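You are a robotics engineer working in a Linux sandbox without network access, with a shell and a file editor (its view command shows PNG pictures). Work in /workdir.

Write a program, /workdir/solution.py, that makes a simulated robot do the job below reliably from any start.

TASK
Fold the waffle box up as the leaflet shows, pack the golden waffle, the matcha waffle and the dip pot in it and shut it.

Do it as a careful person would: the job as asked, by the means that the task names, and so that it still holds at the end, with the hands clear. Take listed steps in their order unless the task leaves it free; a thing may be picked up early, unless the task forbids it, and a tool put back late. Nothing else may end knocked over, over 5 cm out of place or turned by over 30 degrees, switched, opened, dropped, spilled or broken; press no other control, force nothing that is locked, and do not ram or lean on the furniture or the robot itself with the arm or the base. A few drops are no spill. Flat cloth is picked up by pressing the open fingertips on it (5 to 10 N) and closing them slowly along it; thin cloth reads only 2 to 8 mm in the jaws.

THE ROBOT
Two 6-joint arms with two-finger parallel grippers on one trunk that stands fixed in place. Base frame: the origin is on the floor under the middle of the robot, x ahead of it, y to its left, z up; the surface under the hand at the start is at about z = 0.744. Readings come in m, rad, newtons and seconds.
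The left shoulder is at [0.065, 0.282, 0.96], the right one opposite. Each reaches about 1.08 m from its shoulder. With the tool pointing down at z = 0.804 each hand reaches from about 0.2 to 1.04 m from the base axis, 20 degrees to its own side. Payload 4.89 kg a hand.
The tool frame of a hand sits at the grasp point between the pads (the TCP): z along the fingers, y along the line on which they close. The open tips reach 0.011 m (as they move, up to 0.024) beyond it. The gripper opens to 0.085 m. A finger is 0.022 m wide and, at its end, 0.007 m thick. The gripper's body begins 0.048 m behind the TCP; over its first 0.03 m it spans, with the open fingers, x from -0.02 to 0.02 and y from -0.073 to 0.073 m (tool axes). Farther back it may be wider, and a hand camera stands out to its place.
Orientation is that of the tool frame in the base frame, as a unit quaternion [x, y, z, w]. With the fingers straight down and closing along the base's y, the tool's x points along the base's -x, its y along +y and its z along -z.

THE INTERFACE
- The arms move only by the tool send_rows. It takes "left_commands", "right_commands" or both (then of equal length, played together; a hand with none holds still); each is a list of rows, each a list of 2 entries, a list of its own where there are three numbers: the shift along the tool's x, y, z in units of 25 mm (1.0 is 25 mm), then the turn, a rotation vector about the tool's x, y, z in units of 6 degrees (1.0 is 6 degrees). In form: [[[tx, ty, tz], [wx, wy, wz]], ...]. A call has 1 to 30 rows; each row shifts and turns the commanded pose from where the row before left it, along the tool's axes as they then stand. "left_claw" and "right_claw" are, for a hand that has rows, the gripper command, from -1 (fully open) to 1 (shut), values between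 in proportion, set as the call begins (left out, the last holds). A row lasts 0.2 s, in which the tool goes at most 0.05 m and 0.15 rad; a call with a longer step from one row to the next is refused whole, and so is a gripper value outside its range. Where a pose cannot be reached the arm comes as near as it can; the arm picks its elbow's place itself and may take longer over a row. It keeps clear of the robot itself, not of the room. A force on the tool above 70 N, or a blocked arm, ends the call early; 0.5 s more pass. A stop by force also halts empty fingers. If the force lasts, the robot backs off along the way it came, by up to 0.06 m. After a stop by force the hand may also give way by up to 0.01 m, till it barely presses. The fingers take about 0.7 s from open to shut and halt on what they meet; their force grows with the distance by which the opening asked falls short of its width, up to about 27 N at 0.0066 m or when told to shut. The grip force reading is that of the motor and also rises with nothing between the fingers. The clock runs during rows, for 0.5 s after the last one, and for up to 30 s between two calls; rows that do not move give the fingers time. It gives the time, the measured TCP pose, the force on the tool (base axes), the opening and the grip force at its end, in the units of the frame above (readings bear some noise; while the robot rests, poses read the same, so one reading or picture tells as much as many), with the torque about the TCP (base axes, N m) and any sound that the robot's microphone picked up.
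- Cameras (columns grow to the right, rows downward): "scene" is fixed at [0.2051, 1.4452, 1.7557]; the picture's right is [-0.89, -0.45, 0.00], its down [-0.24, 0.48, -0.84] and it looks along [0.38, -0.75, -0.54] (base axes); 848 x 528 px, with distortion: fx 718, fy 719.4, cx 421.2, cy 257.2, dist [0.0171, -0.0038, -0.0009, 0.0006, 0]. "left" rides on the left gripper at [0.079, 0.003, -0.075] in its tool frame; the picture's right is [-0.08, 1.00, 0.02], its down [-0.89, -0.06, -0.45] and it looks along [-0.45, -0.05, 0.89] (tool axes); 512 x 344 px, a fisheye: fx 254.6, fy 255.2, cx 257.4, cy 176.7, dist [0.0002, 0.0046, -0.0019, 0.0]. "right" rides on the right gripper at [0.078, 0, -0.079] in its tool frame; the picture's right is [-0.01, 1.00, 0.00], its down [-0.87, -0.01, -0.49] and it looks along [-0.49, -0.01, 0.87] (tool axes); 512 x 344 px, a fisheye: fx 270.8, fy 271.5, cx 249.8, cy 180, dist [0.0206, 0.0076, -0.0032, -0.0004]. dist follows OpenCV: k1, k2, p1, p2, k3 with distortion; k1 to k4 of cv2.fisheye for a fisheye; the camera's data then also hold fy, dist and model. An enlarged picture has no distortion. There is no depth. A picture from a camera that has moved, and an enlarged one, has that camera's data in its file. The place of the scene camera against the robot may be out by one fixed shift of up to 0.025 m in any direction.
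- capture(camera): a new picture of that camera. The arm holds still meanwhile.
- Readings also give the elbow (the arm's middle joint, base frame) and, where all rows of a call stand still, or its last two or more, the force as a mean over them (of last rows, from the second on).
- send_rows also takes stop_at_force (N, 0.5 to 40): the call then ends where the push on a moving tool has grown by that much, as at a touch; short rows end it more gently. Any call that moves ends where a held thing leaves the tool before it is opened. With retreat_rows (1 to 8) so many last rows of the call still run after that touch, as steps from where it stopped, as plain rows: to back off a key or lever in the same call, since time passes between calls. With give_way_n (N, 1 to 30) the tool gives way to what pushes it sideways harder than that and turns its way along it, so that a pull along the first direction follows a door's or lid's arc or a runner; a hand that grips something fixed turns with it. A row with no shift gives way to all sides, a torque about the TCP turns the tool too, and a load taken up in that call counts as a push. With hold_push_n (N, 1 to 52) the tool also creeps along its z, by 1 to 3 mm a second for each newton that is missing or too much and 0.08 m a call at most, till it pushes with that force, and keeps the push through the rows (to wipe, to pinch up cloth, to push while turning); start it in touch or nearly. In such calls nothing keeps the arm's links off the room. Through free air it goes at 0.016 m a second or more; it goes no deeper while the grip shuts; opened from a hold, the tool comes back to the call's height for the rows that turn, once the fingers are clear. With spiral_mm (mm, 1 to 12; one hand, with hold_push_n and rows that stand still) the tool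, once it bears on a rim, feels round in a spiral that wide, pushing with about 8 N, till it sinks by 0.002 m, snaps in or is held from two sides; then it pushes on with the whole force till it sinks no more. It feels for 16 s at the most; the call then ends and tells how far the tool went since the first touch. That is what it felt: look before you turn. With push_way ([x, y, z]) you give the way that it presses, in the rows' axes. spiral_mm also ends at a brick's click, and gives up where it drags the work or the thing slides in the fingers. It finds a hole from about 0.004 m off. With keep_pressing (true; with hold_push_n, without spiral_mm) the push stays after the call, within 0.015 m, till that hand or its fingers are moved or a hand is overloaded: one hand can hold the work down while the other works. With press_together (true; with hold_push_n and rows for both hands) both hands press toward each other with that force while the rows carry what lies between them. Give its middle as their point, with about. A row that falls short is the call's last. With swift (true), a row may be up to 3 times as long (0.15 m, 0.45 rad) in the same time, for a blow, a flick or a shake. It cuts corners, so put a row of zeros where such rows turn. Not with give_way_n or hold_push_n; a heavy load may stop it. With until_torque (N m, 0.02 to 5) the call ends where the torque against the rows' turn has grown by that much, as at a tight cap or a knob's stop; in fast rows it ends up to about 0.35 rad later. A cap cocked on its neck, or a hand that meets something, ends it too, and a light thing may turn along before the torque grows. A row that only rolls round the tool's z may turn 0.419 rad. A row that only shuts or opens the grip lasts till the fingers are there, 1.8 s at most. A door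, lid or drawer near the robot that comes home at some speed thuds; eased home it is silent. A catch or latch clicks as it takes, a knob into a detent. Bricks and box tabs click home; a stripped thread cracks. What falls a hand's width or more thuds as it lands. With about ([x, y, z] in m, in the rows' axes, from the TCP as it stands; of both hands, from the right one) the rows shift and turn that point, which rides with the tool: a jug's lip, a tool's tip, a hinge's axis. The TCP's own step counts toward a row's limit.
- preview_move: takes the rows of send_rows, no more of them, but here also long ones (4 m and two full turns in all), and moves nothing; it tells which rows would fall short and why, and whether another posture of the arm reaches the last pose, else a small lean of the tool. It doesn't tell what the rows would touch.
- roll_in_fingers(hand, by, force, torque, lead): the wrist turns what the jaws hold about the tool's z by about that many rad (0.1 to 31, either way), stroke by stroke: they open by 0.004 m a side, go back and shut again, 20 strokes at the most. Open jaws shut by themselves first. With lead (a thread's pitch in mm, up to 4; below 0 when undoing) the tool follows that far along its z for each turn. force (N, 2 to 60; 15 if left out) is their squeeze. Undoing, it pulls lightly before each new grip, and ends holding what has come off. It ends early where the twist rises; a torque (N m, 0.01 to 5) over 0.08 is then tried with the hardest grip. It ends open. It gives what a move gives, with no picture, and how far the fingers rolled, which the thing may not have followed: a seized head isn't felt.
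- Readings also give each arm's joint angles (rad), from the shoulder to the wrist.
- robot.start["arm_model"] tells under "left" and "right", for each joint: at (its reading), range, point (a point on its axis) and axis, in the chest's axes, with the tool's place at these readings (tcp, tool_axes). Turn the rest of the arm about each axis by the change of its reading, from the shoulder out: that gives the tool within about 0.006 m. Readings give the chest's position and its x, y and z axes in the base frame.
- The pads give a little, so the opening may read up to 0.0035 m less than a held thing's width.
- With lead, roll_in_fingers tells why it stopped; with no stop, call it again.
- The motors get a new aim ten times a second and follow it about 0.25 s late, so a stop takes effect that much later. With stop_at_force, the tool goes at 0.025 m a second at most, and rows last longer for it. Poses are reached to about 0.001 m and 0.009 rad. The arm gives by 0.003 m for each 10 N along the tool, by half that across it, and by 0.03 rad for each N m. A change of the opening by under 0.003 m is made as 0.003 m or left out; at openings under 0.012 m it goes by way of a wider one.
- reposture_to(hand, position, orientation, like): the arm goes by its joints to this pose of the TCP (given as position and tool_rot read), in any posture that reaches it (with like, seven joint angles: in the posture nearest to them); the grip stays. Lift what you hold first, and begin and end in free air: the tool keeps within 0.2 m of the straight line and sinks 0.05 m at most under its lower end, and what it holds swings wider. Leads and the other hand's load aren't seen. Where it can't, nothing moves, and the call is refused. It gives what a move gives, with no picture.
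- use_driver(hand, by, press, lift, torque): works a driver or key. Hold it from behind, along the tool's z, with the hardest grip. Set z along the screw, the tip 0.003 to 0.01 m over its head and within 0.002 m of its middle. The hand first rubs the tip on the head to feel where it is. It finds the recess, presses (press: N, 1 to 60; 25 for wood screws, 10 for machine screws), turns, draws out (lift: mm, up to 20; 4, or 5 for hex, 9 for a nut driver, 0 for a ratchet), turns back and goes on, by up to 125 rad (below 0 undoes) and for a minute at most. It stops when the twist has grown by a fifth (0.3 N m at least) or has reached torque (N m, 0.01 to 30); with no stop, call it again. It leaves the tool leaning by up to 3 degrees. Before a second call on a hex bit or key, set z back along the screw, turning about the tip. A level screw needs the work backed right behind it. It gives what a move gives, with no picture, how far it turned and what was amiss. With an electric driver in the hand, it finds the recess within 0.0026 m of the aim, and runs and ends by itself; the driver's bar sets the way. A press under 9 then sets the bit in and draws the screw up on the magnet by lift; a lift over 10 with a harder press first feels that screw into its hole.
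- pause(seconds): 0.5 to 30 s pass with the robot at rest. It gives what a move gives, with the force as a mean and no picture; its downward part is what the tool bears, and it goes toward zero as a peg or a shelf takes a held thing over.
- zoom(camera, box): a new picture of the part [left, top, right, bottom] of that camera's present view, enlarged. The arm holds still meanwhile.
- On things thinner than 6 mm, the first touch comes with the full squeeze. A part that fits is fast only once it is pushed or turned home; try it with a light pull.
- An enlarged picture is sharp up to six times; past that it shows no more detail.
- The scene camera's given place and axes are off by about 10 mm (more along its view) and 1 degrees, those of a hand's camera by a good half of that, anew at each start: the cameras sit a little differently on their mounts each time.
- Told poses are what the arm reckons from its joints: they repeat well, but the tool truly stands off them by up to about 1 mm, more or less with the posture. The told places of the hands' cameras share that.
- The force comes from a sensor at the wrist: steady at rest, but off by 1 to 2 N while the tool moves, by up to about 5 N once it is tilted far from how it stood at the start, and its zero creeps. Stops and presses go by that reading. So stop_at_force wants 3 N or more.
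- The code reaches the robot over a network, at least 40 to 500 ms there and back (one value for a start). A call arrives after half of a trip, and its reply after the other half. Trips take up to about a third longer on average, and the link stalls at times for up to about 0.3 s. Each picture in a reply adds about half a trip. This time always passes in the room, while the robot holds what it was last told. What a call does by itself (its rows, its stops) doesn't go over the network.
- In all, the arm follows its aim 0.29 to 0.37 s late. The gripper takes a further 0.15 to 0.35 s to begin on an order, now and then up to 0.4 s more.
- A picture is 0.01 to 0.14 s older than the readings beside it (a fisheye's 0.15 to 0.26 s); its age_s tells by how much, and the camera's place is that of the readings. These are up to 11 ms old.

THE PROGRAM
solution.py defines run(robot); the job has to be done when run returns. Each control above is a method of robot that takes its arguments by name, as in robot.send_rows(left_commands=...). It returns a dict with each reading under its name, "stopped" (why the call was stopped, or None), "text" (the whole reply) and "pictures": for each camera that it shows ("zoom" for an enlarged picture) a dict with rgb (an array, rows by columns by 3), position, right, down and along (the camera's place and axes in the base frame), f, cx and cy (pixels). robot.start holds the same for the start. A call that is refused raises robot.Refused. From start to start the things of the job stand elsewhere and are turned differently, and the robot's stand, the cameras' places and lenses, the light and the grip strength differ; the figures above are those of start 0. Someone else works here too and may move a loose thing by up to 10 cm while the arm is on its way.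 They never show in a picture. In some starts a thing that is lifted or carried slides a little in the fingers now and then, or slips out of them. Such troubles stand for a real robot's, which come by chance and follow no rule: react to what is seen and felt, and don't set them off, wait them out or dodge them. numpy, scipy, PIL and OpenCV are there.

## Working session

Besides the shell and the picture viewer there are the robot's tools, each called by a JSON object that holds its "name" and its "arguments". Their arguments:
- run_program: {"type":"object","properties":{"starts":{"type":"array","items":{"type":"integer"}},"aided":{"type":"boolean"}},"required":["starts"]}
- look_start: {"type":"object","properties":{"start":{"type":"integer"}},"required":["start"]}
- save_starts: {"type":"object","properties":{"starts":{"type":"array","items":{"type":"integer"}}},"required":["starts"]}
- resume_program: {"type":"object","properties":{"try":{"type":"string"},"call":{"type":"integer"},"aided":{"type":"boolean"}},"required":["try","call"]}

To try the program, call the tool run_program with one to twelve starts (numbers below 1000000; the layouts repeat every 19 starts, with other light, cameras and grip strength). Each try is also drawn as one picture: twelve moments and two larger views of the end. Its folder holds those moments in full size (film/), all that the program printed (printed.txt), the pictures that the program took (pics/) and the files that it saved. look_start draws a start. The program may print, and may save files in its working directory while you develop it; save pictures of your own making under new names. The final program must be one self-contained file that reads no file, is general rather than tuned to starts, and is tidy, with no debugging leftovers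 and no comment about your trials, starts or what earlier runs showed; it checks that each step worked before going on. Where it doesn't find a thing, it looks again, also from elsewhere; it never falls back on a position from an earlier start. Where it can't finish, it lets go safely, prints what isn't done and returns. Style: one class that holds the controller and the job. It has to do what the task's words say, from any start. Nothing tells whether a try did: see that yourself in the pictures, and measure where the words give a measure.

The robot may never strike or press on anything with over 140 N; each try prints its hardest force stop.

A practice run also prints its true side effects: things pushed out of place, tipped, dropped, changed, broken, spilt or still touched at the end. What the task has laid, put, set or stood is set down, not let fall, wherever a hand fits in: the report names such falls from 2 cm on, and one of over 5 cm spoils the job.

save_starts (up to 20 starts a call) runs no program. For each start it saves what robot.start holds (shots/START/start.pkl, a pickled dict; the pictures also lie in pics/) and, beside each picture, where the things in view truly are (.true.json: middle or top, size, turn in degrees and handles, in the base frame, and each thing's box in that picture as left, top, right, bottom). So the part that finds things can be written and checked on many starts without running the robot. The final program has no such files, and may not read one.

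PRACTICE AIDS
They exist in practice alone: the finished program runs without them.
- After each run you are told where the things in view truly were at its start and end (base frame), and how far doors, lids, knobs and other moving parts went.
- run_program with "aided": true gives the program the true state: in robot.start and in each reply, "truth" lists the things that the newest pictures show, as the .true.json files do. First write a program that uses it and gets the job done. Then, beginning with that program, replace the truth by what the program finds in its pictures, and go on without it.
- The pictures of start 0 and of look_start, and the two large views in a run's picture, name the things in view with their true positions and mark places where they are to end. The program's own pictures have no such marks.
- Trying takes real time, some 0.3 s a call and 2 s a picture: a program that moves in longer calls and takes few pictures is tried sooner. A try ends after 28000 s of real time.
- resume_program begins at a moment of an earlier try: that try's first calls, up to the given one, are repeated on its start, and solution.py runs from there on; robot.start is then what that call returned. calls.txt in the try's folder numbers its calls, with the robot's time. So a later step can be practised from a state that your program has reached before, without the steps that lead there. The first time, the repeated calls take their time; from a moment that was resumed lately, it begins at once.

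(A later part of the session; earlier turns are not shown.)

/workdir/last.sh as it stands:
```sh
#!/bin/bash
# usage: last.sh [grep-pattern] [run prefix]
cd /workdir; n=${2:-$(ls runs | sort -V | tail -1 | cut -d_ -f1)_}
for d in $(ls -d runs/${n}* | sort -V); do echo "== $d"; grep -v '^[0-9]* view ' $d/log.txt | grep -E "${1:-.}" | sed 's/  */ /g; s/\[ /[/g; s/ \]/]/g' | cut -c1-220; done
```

{"name": "run_program", "arguments": {"starts": [1,2], "aided": true}}

```text
start 1: the program ran to its end; ended at 1344 s after 478 calls; force stops 0; side effects: waffle box lid is still touched; picture: runs/050_start1/film.png
truly, at the start (base frame, m): waffle box middle [0.839, 0.011, 0.742], turned 169.0 degrees; golden waffle middle [0.869, -0.385, 0.75], turned -44.0 degrees; waffle box inside top [0.839, 0.009, 0.744], turned 169.0 degrees; matcha waffle middle [0.648, -0.347, 0.75], turned 113.0 degrees; dip pot middle [0.958, -0.382, 0.753], turned 70.0 degrees; waffle box lid flap middle [0.782, -0.278, 0.742], turned to 0.0 degrees (shut 90.0, open 0.0); waffle box right lid wing middle [0.695, -0.169, 0.742], turned to 0.0 degrees (shut 90.0, open 0.0); waffle box right side middle [0.723, 0.034, 0.742], turned to -0.0 degrees (shut 90.0, open 0.0); waffle box lid middle [0.8, -0.186, 0.742], turned to 0.0 degrees (shut 90.0, open 0.0); waffle box right back ear middle [0.704, -0.067, 0.742], turned to 0.0 degrees (shut 90.0, open 0.0); waffle box right front ear middle [0.743, 0.134, 0.742], turned to -0.0 degrees (shut 90.0, open 0.0); waffle box left lid wing middle [0.905, -0.21, 0.742], turned to 0.0 degrees (shut 90.0, open 0.0)
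truly, at the end (base frame, m): waffle box middle [0.688, 0.157, 0.753], turned -174.0 degrees; golden waffle middle [0.869, -0.385, 0.75], turned -44.0 degrees; waffle box inside top [0.689, 0.155, 0.754], turned -174.0 degrees; matcha waffle middle [0.648, -0.347, 0.75], turned 113.0 degrees; dip pot middle [0.958, -0.382, 0.753], turned 70.0 degrees; waffle box lid middle [0.709, -0.042, 0.742], turned to 2.0 degrees (shut 90.0, open 0.0); waffle box left lid wing middle [0.796, -0.037, 0.762], turned to 90.1 degrees (shut 90.0, open 0.0); waffle box back wall middle [0.699, 0.055, 0.743], turned to 4.9 degrees (shut 90.0, open 0.0); waffle box right lid wing middle [0.622, -0.054, 0.762], turned to 89.2 degrees (shut 90.0, open 0.0); waffle box lid flap middle [0.717, -0.124, 0.761], turned to 59.8 degrees (shut 90.0, open 0.0); waffle box left back ear middle [0.759, 0.085, 0.77], turned to 84.1 degrees (shut 90.0, open 0.0); waffle box right back ear middle [0.634, 0.071, 0.77], turned to 82.0 degrees (shut 90.0, open 0.0); waffle box left side middle [0.78, 0.164, 0.78], turned to 89.8 degrees (shut 90.0, open 0.0); waffle box right side middle [0.598, 0.145, 0.78], turned to 89.8 degrees (shut 90.0, open 0.0); waffle box wall top middle [0.682, 0.224, 0.814], turned to 94.6 degrees (shut 90.0, open 0.0); waffle box right front ear middle [0.619, 0.22, 0.788], turned to 89.6 degrees (shut 90.0, open 0.0)
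truly, parts that move: waffle box lid flap turns from 90 (shut) to 0 (open) degrees: 0 at the start, 0 to 118.3 on the way, 59.8 at the end; waffle box right lid wing turns from 90 (shut) to 0 (open) degrees: 0 at the start, 0 to 159.1 on the way, 89.2 at the end; waffle box right side turns from 90 (shut) to 0 (open) degrees: -0 at the start, -0 to 147.6 on the way, 89.8 at the end; waffle box lid turns from 90 (shut) to 0 (open) degrees: 0 at the start, -0.1 to 25.1 on the way, 2 at the end; waffle box right back ear turns from 90 (shut) to 0 (open) degrees: 0 at the start, -31.5 to 140.4 on the way, 82 at the end; waffle box right front ear turns from 90 (shut) to 0 (open) degrees: -0 at the start, -31.6 to 144.3 on the way, 89.6 at the end; waffle box left lid wing turns from 90 (shut) to 0 (open) degrees: 0 at the start, 0 to 155.3 on the way, 90.1 at the end; waffle box back wall turns from 90 (shut) to 0 (open) degrees: -0 at the start, -0.1 to 87 on the way, 4.9 at the end

start 2: the program ran to its end; ended at 1161 s after 372 calls; force stops 0; side effects: waffle box is still touched; waffle box inner is still touched; picture: runs/050_start2/film.png
truly, at the start (base frame, m): waffle box middle [0.812, 0.155, 0.75], turned 7.0 degrees; golden waffle middle [1.043, 0.084, 0.758], turned -103.0 degrees; waffle box inside top [0.812, 0.157, 0.751], turned 7.0 degrees; matcha waffle middle [0.925, -0.134, 0.758], turned -170.0 degrees; dip pot middle [1.045, -0.147, 0.76], turned 116.0 degrees; waffle box left back ear middle [0.683, 0.243, 0.75], turned to 0.0 degrees (shut 90.0, open 0.0); waffle box left lid wing middle [0.681, 0.346, 0.75], turned to 0.0 degrees (shut 90.0, open 0.0); waffle box left side middle [0.695, 0.141, 0.75], turned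 to -0.0 degrees (shut 90.0, open 0.0); waffle box back wall middle [0.8, 0.258, 0.75], turned to -0.0 degrees (shut 90.0, open 0.0); waffle box lid middle [0.788, 0.355, 0.75], turned to 0.0 degrees (shut 90.0, open 0.0); waffle box lid flap middle [0.777, 0.448, 0.75], turned to 0.0 degrees (shut 90.0, open 0.0); waffle box left front ear middle [0.707, 0.039, 0.75], turned to -0.0 degrees (shut 90.0, open 0.0); waffle box right lid wing middle [0.894, 0.371, 0.75], turned to 0.0 degrees (shut 90.0, open 0.0); waffle box right back ear middle [0.917, 0.271, 0.75], turned to 0.0 degrees (shut 90.0, open 0.0); waffle box front wall middle [0.824, 0.053, 0.75], turned to -0.0 degrees (shut 90.0, open 0.0); waffle box right side middle [0.929, 0.169, 0.75], turned to -0.0 degrees (shut 90.0, open 0.0)
truly, at the end (base frame, m): waffle box middle [0.727, 0.196, 0.75], turned 32.0 degrees; golden waffle middle [1.043, 0.084, 0.758], turned -103.0 degrees; waffle box inside top [0.726, 0.198, 0.751], turned 32.0 degrees; matcha waffle middle [0.925, -0.134, 0.758], turned -170.0 degrees; dip pot middle [1.045, -0.147, 0.76], turned 116.0 degrees; waffle box front wall middle [0.78, 0.111, 0.763], turned to 28.2 degrees (shut 90.0, open 0.0); waffle box inner wall middle [0.783, 0.105, 0.799], turned to 71.7 degrees (shut 90.0, open 0.0); waffle box wall top middle [0.792, 0.09, 0.778], turned to 36.7 degrees (shut 90.0, open 0.0); waffle box left front ear middle [0.713, 0.099, 0.777], turned to 85.7 degrees (shut 90.0, open 0.0); waffle box right front ear middle [0.82, 0.165, 0.777], turned to 85.1 degrees (shut 90.0, open 0.0); waffle box right back ear middle [0.741, 0.294, 0.777], turned to 84.7 degrees (shut 90.0, open 0.0); waffle box right side middle [0.805,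 0.244, 0.777], turned to 89.2 degrees (shut 90.0, open 0.0); waffle box back wall middle [0.673, 0.284, 0.75], turned to 0.0 degrees (shut 90.0, open 0.0); waffle box left back ear middle [0.633, 0.228, 0.777], turned to 83.6 degrees (shut 90.0, open 0.0); waffle box left side middle [0.649, 0.148, 0.777], turned to 88.8 degrees (shut 90.0, open 0.0); waffle box lid middle [0.622, 0.368, 0.75], turned to -0.0 degrees (shut 90.0, open 0.0)
truly, parts that move: waffle box left back ear turns from 90 (shut) to 0 (open) degrees: 0 at the start, -35.6 to 142.8 on the way, 83.6 at the end; waffle box left lid wing turns from 90 (shut) to 0 (open) degrees: 0 at the start, 0 to 0 on the way, 0 at the end; waffle box left side turns from 90 (shut) to 0 (open) degrees: -0 at the start, -0 to 148.6 on the way, 88.8 at the end; waffle box back wall turns from 90 (shut) to 0 (open) degrees: -0 at the start, -0 to -0 on the way, 0 at the end; waffle box lid turns from 90 (shut) to 0 (open) degrees: 0 at the start, 0 to 0 on the way, -0 at the end; waffle box lid flap turns from 90 (shut) to 0 (open) degrees: 0 at the start, 0 to 0 on the way, 0 at the end; waffle box left front ear turns from 90 (shut) to 0 (open) degrees: -0 at the start, -35.6 to 144.6 on the way, 85.7 at the end; waffle box right lid wing turns from 90 (shut) to 0 (open) degrees: 0 at the start, 0 to 0 on the way, 0 at the end
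```

```bash
cd /workdir && ./last.sh 'STEP|CHECK|TROUBLE|EXC|>>|team|move by'
```

```text
== runs/050_start1
119 STEP fold_up ('right side',)
119 team left room 25 cost 0 hold 1
213 CHECK right side 87.2 
213 STEP fold_up ('left side',)
213 move by [-151.2 127. 0. 13.7] from -40
268 team left room 25 cost 0 hold 1
353 CHECK left side 86.1 
353 STEP fold_ear ('left back ear',)
353 team right room 25 cost 9 hold 1
424 CHECK left back ear 84.4 LBE=84.4
424 STEP fold_ear ('right back ear',)
424 team right room 25 cost 0 hold 0
461 CHECK right back ear 82.2 RBE=82.2
461 STEP fold_ear ('left front ear',)
461 team left room 25 cost 0 hold 1
539 CHECK left front ear 84.4 LFE=84.4
539 STEP fold_ear ('right front ear',)
539 team left room 25 cost 0 hold 0
574 CHECK right front ear 84.7 RFE=84.7
574 STEP break_wall (('front wall', 'wall top', 'inner wall'),)
574 team left room 25 cost 0 hold 0
600 CHECK front wall 32.3 
600 STEP roll_front ()
600 team left room 25 cost 4 hold 0
624 >> ['heard: click, click']
646 CHECK front wall 89.5 
646 STEP break_wall (('back wall', 'lid', 'flap'),)
646 team right room 25 cost 8 hold 1
716 CHECK back wall 0.1 
716 TROUBLE check failed
716 STEP break_wall (('back wall', 'lid', 'flap'),)
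728 team right room 25 cost 4 hold 1
777 CHECK back wall 24.8 L=-0.1
777 STEP raise_back_wall ()
777 team right room 24 cost 0 hold 0
804 CHECK back wall 33.7 
804 STEP lay_lid ()
804 team right room 25 cost 0 hold 0
832 CHECK back wall 1.7 
832 STEP fold_up ('right wing',)
832 team right room 25 cost 0 hold 1
892 >> ['stopped in row 3 (right hand): the held thing left the tool; the commanded pose is now the measured one']
892 TROUBLE the right arm stopped: stopped in row 3 (right hand): the held thing left the tool; the commanded pose is now the measured one
892 STEP fold_up ('right wing',)
910 team right room 25 cost 0 hold 1
969 >> ['stopped in row 3 (right hand): the held thing left the tool; the commanded pose is now the measured one']
969 TROUBLE the right arm stopped: stopped in row 3 (right hand): the held thing left the tool; the commanded pose is now the measured one
969 STEP fold_up ('right wing',)
988 team right room 25 cost 0 hold 1
1033 >> ['stopped in row 3 (right hand): the held thing left the tool; the commanded pose is now the measured one']
1033 TROUBLE the right arm stopped: stopped in row 3 (right hand): the held thing left the tool; the commanded pose is now the measured one
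1033 STEP fold_up ('right wing',)
1052 team right room 25 cost 0 hold 1
1129 CHECK right wing 94.4 
1129 STEP fold_up ('left wing',)
1129 team right room 25 cost 0 hold 0
1178 CHECK left wing 5.8 
1178 TROUBLE check failed
1178 STEP fold_up ('left wing',)
1198 team right room 25 cost 0 hold 1
1271 CHECK left wing 90.1 
1271 STEP fold_up ('flap',)
1271 team right room 25 cost 0 hold 1
1344 CHECK flap 59.8 
== runs/050_start2
134 STEP fold_up ('left side',)
134 team right room 25 cost 0 hold 1
227 CHECK left side 87.4 
227 STEP fold_up ('right side',)
227 move by [-88.1 43.6 0. 25.2] from 9
268 team left room 25 cost 0 hold 1
360 CHECK right side 86.4 
360 STEP fold_ear ('right back ear',)
360 team left room 25 cost 0 hold 1
420 CHECK right back ear 84.8 RBE=84.8 RS=84.6
420 STEP fold_ear ('left back ear',)
420 team left room 25 cost 0 hold 1
481 CHECK left back ear 83.8 LBE=83.8
481 STEP fold_ear ('right front ear',)
481 team left room 24 cost 3 hold 1
544 CHECK right front ear 85.1 RFE=85.1 RS=83.6
544 STEP fold_ear ('left front ear',)
544 team right room 25 cost 4 hold 1
634 >> ['right hand out of reach, approached as far as the arm can: row 13 (row 13: the arm would meet the other arm; short by 0.007 m and 0.035 rad)']
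634 TROUBLE the right arm stopped: out of reach
634 STEP fold_ear ('left front ear',)
654 team right room 25 cost 4 hold 1
731 CHECK left front ear 85.7 LFE=85.7
731 STEP break_wall (('front wall', 'wall top', 'inner wall'),)
731 team right room 24 cost 4 hold 0
764 CHECK front wall 34.4 
764 STEP roll_front ()
764 team right room 25 cost 4 hold 1
872 CHECK front wall 51.5 IW=71.5 LFE=86.4 LS=88.8 RFE=86.8 RS=89.3 WT=36
872 TROUBLE check failed
872 STEP roll_front ()
895 team right room 25 cost 4 hold 1
976 CHECK front wall 38.4 FW=38.4 IW=71.4 LFE=85.7 LS=88.9 RFE=85.2 RS=89.2 WT=37.5
976 TROUBLE check failed
976 STEP roll_front ()
999 team right room 25 cost 4 hold 1
1067 TROUBLE the right hand finds nothing to press on
1067 STEP roll_front ()
1088 team right room 25 cost 4 hold 1
1161 TROUBLE the right hand finds nothing to press on
1161 EXC RuntimeError('the right hand finds nothing to press on') [('attempt', 1171), ('attempt', 1167), ('roll_front', 1114), ('press', 856)]
```

```bash
cd /workdir && cat > seg.sh <<'E'
#!/bin/bash
# usage: seg.sh run t0 t1
awk -v a=$2 -v b=$3 '$1>=a && $1<=b' /workdir/runs/$1/log.txt | grep -v '^[0-9]* view ' | sed 's/  */ /g; s/\[ /[/g; s/ \]/]/g' | cut -c1-200
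E
chmod +x seg.sh; ./seg.sh 050_start1 575 832; echo; ./seg.sh 050_start2 764 872
```

```text
583 sw l [117.6 9.1] F [0.6 0.2] 
585 sw l [117.2 -0.1] F [0. 3.5] 
586 sw l [110.1 -0.3] F [6.8 0.4] 
589 sw l [82.7 31.4] F [1.9 0.7] FW=10.3 IW=18.5 WT=8.6
592 sw l [11.9 89.5] F [2. 2.1] FW=71.1 LFE=86 RFE=85.9
595 sw l [121.5 98.7] F [0.3 0.3] FW=32.3 IW=10.9 LFE=84.4 RFE=84.7 WT=2.8
599 resync left [0.4 -0.9 1.7] 0.010
600 fit_box share 0.60 n 116 rms 0.42 [690.2 133.7 741.3 183.5] true-est [0.2 -0.4 -0.8] yaw 0.5 t0
600 CHECK front wall 32.3 
600 STEP roll_front ()
600 team left room 25 cost 4 hold 0
609 resync left [0.5 0.8 1.2] 0.009
615 sw l [-32.4 65.6] F [2.5 2.6] FW=91.6 IW=29.9 LFE=101 RFE=100.5 WT=47.2
618 sw l [-21.4 28.3] F [-8. 1.7] FW=88.8 IW=72.2 LFE=89.5 LS=89.2 RFE=89.5 RS=89.2 WT=90.2
622 sw l [-5.6 15.8] F [-13.3 5.2] FW=89.7 IW=107 WT=69.8
624 >> ['heard: click, click']
624 sw l [-4.4 9.5] F [-11.5 12.6] IW=98.8 WT=81.1
628 sw l [-23. 19.6] F [1.2 -0.8] IW=98
629 sw l [-31.6 89.7] F [1.2 -0.8] 
637 press l at [7.1 -73.4 54.5] err [-3.1 0.7 17.2] F [1.6 -0.2 40.1] w0.0 IW=84.4 WT=94.8 true-est [1.5 -11.5 -0.8] yaw -1.5 t0
646 fit_box share 0.86 n 98 rms 0.18 [688.6 144.6 741.3 181.9] true-est [0.6 -0.4 -0.8] yaw 0.1 t0
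646 CHECK front wall 89.5 
646 STEP break_wall (('back wall', 'lid', 'flap'),)
646 team right room 25 cost 8 hold 1
660 resync right [-2.9 1.5 -1.] 0.012
677 press l at [0.6 0.2 5.8] err [-2.3 1.7 23.2] F [-0.1 0.9 47.6] w0.0 true-est [0.6 0.6 -0.8] yaw 0.1 t0
684 fit_box share 0.67 n 121 rms 0.29 [688.5 143.3 741.3 181.8] true-est [0.5 -0.7 -0.8] yaw 0.2 t0
694 sw r [247.1 8.1] F [0.2 -0.3] 
695 sw r [247.4 -0.3] F [0.1 4.9] 
697 sw r [240. -0.5] F [4.5 1.5] 
698 sw r [239.7 -0.6] F [6.9 1.4] 
701 sw r [213.4 30.6] F [-0.4 -4.4] LF=6.8
706 sw r [44.6 209.4] F [0.1 -4.6] 
712 sw r [251.2 147.7] F [0.2 -2.5] 
716 fit_box share 0.23 n 51 rms 0.33 [687.2 157.7 741.3 181.5] true-est [-1.7 2.7 -0.8] yaw 0.5 t0
716 CHECK back wall 0.1 
716 TROUBLE check failed
716 STEP break_wall (('back wall', 'lid', 'flap'),)
728 fit_box share 0.50 n 108 rms 0.60 [687.7 153.9 741.3 181.5] true-est [-0.3 -1.1 -0.8] yaw 0.5 t0
728 team right room 25 cost 4 hold 1
743 press l at [0.5 0.1 5.6] err [-3.9 -0.3 22.5] F [2.2 0.2 47.6] w0.0 true-est [-0.3 -1.1 -0.8] yaw 0.5 t0
748 fit_box share 0.50 n 100 rms 0.52 [689. 152.4 741.3 181.5] true-est [0.9 -2.6 -0.8] yaw 0.5 t0
756 sw r [247.4 7.9] F [-0.1 0.3] 
758 sw r [247.8 -0.4] F [0.4 5.8] 
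759 sw r [238.6 -0.6] F [2.2 3.8] 
760 sw r [237.5 -0.5] F [5.9 3.7] 
762 sw r [236.8 -0.6] F [9.7 3.4] 
764 sw r [213.2 30.1] F [-0.3 -4.7] L=4.9 LF=10.9
768 sw r [43.5 208.9] F [-0.1 -4.3] BW=68.3 LBE=88.3 RBE=88.3
774 sw r [251.3 147.1] F [0.1 -2.5] BW=24.8 LBE=84.4 LF=9.5 RBE=83.8
777 fit_box share 0.67 n 126 rms 0.43 [690.1 155.9 741.3 181.2] true-est [2.1 0.9 -0.8] yaw 0.8 t0
777 CHECK back wall 24.8 L=-0.1
777 STEP raise_back_wall ()
777 team right room 24 cost 0 hold 0
791 sw r [98.7 136.5] F [0.7 -1.9] LBE=86.2 L=25 RBE=86.2
794 sw r [2.9 65.] F [1.6 -0.7] BW=87 LBE=89.4 RBE=89.4
798 sw r [247.2 128.9] F [0.2 -0.5] BW=33.7 LBE=85.4 RBE=85.4
804 fit_box share 0.29 n 76 rms 1.46 [693.4 146.7 741.3 178.9] true-est [5.6 -9.2 -0.8] yaw 3.1 t0
804 CHECK back wall 33.7 
804 STEP lay_lid ()
804 team right room 25 cost 0 hold 0
814 sw r [129.5 2.1] F [-0.2 2.] L=-0 RBE=82.2
827 sw r [92. 94.9] F [-0.2 -0.8] BW=1.7 LBE=84.4 L=4.3
832 fit_box share 0.24 n 50 rms 0.88 [690.2 140.3 741.3 181.4] true-est [1.9 -15.8 -0.8] yaw 0.6 t0
832 CHECK back wall 1.7 
832 STEP fold_up ('right wing',)
832 team right room 25 cost 0 hold 1

764 fit_box share 0.68 n 114 rms 0.25 [727. 197.9 748.3 31.7] true-est [-0.8 0.6 0.2] yaw 0.3 t0
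764 CHECK front wall 34.4 
764 STEP roll_front ()
764 team right room 25 cost 4 hold 1
793 press l at [0.5 0. 9.5] err [5.4 -1.5 21.4] F [-0.6 -0.8 48.8] w0.0 true-est [-0.8 0.6 0.2] yaw 0.3 t0
799 fit_box share 0.60 n 159 rms 0.33 [726.4 198.8 748.3 31.7] true-est [-0.8 -0.4 0.2] yaw 0.3 t0
812 sw r [-29.5 67.5] F [3.4 5.] FW=91.8 IW=31.6 LFE=99 RFE=103.8 WT=42.5
816 sw r [-25.5 46.3] F [-17.8 29.5] FW=88.6 IW=100.7 LFE=89.3 LS=83.8 RFE=89.3 WT=33.9
820 sw r [-18.5 35.8] F [-35. 32.9] FW=89.8 IW=115.2 LS=87.2 RS=87.2 WT=57.7
822 sw r [-16.3 19.2] F [-33.4 23.9] IW=116.7 LS=87.9 RS=87.9 WT=63
825 sw r [-24. 20.] F [-4.5 -0.2] IW=111.8 WT=55.1
830 sw r [-15.1 21.5] F [-37.9 14.3] IW=119.5 WT=60
832 sw r [-14.9 20.2] F [-38.1 26.9] IW=115.7 WT=64.1
836 sw r [-24.1 19.5] F [-4.4 0.2] IW=109.9 WT=55.4
842 sw r [-14. 21.] F [-43.3 14.8] IW=119.4 WT=60.2
844 sw r [-13.5 20.3] F [-41. 28.6] IW=115.2 WT=64.6
848 sw r [-24.1 19.6] F [-2.6 1.6] FW=89 IW=107.5 WT=55.9
849 sw r [-32.9 89.1] F [-1.9 1.5] FW=51.6 IW=71.5 LFE=86 RFE=86 WT=37.6
852 resync right [-1. -0. -1.2] 0.008
861 press r at [6.3 -70.4 56.1] err [2.3 1.5 22.9] F [-1.4 1.1 37.6] w0.0 IW=88.4 LFE=93.8 LS=90.5 RFE=93.8 RS=90.5 WT=33.6 true-est [-0.6 -4. 0.2] yaw 0.3 t0
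872 fit_box share 0.75 n 92 rms 0.29 [727.3 195.4 748.3 31.5] true-est [0.4 -0.7 0.2] yaw 0.5 t0
872 CHECK front wall 51.5 IW=71.5 LFE=86.4 LS=88.8 RFE=86.8 RS=89.3 WT=36
872 TROUBLE check failed
872 STEP roll_front ()
```

```bash
cd /workdir && ./seg.sh 050_start1 833 892; echo; ./seg.sh 050_start1 1075 1160; echo;  ./seg.sh 050_start1 1215 1344 | grep -v 'pressed\|resync'; echo; ./seg.sh 050_start2 305 336;  ./seg.sh 050_start2 380 420; ./seg.sh 050_start2 560 634
```

```text
838 resync right [-0.1 -0.3 -1.5] 0.010
845 resync left [-1.7 0.3 -0.2] 0.009
856 press l at [-0.4 184.4 7.2] err [-4.6 0.6 23.7] F [2.4 -1.6 48.6] w0.0 L=2.2 true-est [2.9 -15.8 7.2] yaw 0.6 t4
866 resync right [1.5 -0.9 -1.4] 0.011
868 fit_box share 0.52 n 101 rms 0.37 [687.1 151.6 741.3 181.9] true-est [-0. -4.4 7.2] yaw 0.1 t4
883 sw r [50.3 8.5] F [0.2 0.2] 
884 sw r [50.7 -2.1] F [0.4 0.5] 
886 sw r [50.4 -3.1] F [-0.1 0.8] 
887 sw r [50.4 -3.6] F [-0.3 4.4] 
889 sw r [43.5 -1.4] F [5.4 1.3] 
890 sw r [43.2 -1.3] F [8.8 0.9] 
892 >> ['stopped in row 3 (right hand): the held thing left the tool; the commanded pose is now the measured one']
892 TROUBLE the right arm stopped: stopped in row 3 (right hand): the held thing left the tool; the commanded pose is now the measured one
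892 STEP fold_up ('right wing',)

1078 resync right [2.4 -1.3 0.7] 0.011
1079 fit_box share 0.49 n 95 rms 0.53 [689.7 154.9 741.3 185.9] true-est [1.5 -2.2 9.2] yaw 0.1 t6
1090 sw r [50.1 7.2] F [-0. 0.1] 
1091 sw r [50.3 -2.7] F [-1.7 2.] 
1093 sw r [44.2 -1.6] F [8.1 4.3] RLW=8.2
1094 sw r [43.8 -1.7] F [16.9 5.3] 
1096 sw r [43.4 -1.7] F [22.6 6.4] 
1098 sw r [50.6 7.1] F [-0.6 -0.2] RLW=22
1100 sw r [44.7 -0.7] F [4.6 3.6] 
1103 sw r [-15.5 30.3] F [2.6 2.7] RLW=118.8
1106 sw r [43.5 74.6] F [-0.5 -0.5] RLW=60.2
1113 sw r [-30.4 16.9] F [1.1 1.8] RLW=159.1
1114 pressed to 157.9
1115 sw r [-30.4 17.1] F [1.5 1.9] 
1117 pressed to 157.5
1122 pressed to 157.6
1124 sw r [24. 84.4] F [-0. -0.8] RLW=94.4
1129 fit_box share 0.47 n 80 rms 0.45 [688.4 154.7 741.3 186.6] true-est [0.1 -2.4 8.2] yaw -0.6 t6
1129 CHECK right wing 94.4 
1129 STEP fold_up ('left wing',)
1129 team right room 25 cost 0 hold 0
1140 sw r [52. 7.6] F [-0.1 0.2] 
1142 sw r [53. -0.5] F [-0.5 4.1] 
1144 sw r [43.6 -0.5] F [4.7 1.6] 
1145 sw r [43.2 -0.5] F [8.5 1.2] 
1147 sw r [51. 7.7] F [-0.1 0.] LLW=2.6
1148 sw r [45. -0.3] F [1.2 1.8] 
1152 sw r [-15.3 30.] F [0.1 0.2] LLW=5.8
1154 sw r [44.7 74.8] F [-0.3 -0.5] 

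1216 press l at [24.9 185. 7.6] err [-2. 2. 24.8] F [-0.3 1. 47.] w0.0 BW=4.4 RLW=89.4 true-est [-5.8 1.9 9.2] yaw 1.4 t6
1222 fit_box share 0.58 n 96 rms 0.19 [688.7 157.4 741.3 185.8] true-est [0.7 0.3 9.2] yaw 0.2 t6
1233 sw r [50.8 7.4] F [-0.1 -0.3] 
1235 sw r [50.8 -0.5] F [0.1 4.7] 
1237 sw r [43.4 -0.5] F [7.1 1.3] 
1238 sw r [42.6 0.1] F [12.6 0.3] 
1240 sw r [50.4 7.6] F [-0.5 -0.5] LLW=21.2
1242 sw r [43.7 -0.4] F [1.6 1.6] 
1245 sw r [-15.1 31.2] F [3.3 1.5] LLW=118.2
1248 sw r [43.8 74.4] F [-0.2 -1.1] LLW=60.3
1255 sw r [-29.5 18.2] F [1.8 2.6] LLW=155
1265 sw r [24.4 84.9] F [-0.3 0.] LLW=90.1
1271 fit_box share 0.68 n 78 rms 0.13 [688.8 156.5 741.3 185.8] true-est [0.8 -0.6 9.2] yaw 0.2 t6
1271 CHECK left wing 90.1 
1271 STEP fold_up ('flap',)
1271 team right room 25 cost 0 hold 1
1301 press l at [0.3 184.7 8.9] err [-5. 0.3 20.9] F [1.6 -0.4 46.8] w0.0 true-est [0.8 -0.6 10.2] yaw 0.2 t7
1311 fit_box share 0.51 n 97 rms 0.23 [688.3 156.4 741.3 185.7] true-est [0.2 -0.6 10.2] yaw 0.3 t7
1322 sw r [50.5 8.8] F [0.1 0.2] 
1324 sw r [51. -0.5] F [0.6 4.4] 
1326 sw r [42.1 -0.5] F [2.4 3.6] 
1327 sw r [41.4 -0.4] F [7.9 1.4] 
1329 sw r [50.5 8.3] F [-0.2 -0.1] LF=22.2
1331 sw r [43.4 -0.4] F [0.6 0.6] 
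1334 sw r [-15.7 31.8] F [3. 0.8] LF=118.3
1337 sw r [44. 75.9] F [-0.4 0.] LF=59.8
1344 fit_box share 0.43 n 86 rms 0.76 [687.9 154.1 741.3 185.9] true-est [-0.4 -2.9 10.2] yaw 0.1 t7
1344 CHECK flap 59.8 

308 sw l [60.4 8.7] F [-0. 0.3] 
310 sw l [60.3 0.4] F [0.2 4.8] 
312 sw l [51.5 -0.4] F [3.5 1.1] 
314 sw l [50.7 0.6] F [13.1 -0.1] RS=1.4
316 sw l [59.9 8.6] F [-0. -0.2] RS=17.7
318 sw l [52.8 0.2] F [0.6 0.1] 
322 sw l [-18.2 40.8] F [2.1 4.] RS=115
324 sw l [53.1 75.3] F [0.3 -0.2] RS=58.6
332 sw l [-29.7 29.1] F [8. 4.6] RBE=-12.9 RFE=-12.9 RS=141.3
333 sw l [-31.6 26.8] F [9.1 6.6] RBE=-21.7 RFE=-21.8 RS=144.7
335 sw l [-32.7 25.2] F [8.1 8.3] RBE=-27.9 RFE=-27.9 RS=147.1
380 press r at [0. 0. 9.4] err [3.4 -0.2 26.6] F [-0. 0.1 45.8] w0.0 true-est [-4.3 -0.8 0.2] yaw -0.4 t0
385 resync left [1.6 -0.3 -0.1] 0.003
386 fit_box share 0.73 n 132 rms 0.22 [726.4 198. 748.3 31.7] true-est [-0.8 -0.6 0.2] yaw 0.3 t0
403 ear 90 l at [46.5 85.7 25.6] err [0. 0.3 0.6] F [1. 0.8 1.] w0.0 RBE=88.9 RS=90.2 true-est [-0.8 -0.6 0.2] yaw 0.3 t0
412 ear top l at [56.6 42.4 25.3] err [-0.2 0.5 0.3] F [-0.1 0.6 0.4] w0.0 RBE=144.2 RS=85.9 true-est [-0.8 -0.6 0.2] yaw 0.3 t0
420 fit_box share 0.73 n 151 rms 0.35 [726.4 198.8 748.3 31.6] true-est [-1.3 -1.3 0.2] yaw 0.4 t0
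420 CHECK right back ear 84.8 RBE=84.8 RS=84.6
420 STEP fold_ear ('left back ear',)
420 team left room 25 cost 0 hold 1
586 press l at [1.4 0.6 7.5] err [5. -1.7 21.] F [-1.8 0.4 48.] w0.0 true-est [-1.5 -0.8 0.2] yaw 0.4 t0
594 resync right [1.4 -0.6 -0.8] 0.003
595 fit_box share 0.71 n 100 rms 0.12 [726.9 197. 748.3 31.6] true-est [-0.7 0.5 0.2] yaw 0.4 t0
617 ear 90 r at [-46.5 -85. 24.7] err [0. 0.4 -0.3] F [-2.5 -2.8 0.4] w0.0 LFE=89.9 LS=90.5 true-est [-0.7 0.5 0.2] yaw 0.4 t0
627 ear top r at [-55.4 -41.2 24.6] err [1. 1.1 -0.4] F [-0.6 -1.5 0.8] w0.0 LFE=144.6 LS=83.1 true-est [-0.7 0.5 0.2] yaw 0.4 t0
634 >> ['right hand out of reach, approached as far as the arm can: row 13 (row 13: the arm would meet the other arm; short by 0.007 m and 0.035 rad)']
634 TROUBLE the right arm stopped: out of reach
634 STEP fold_ear ('left front ear',)
```

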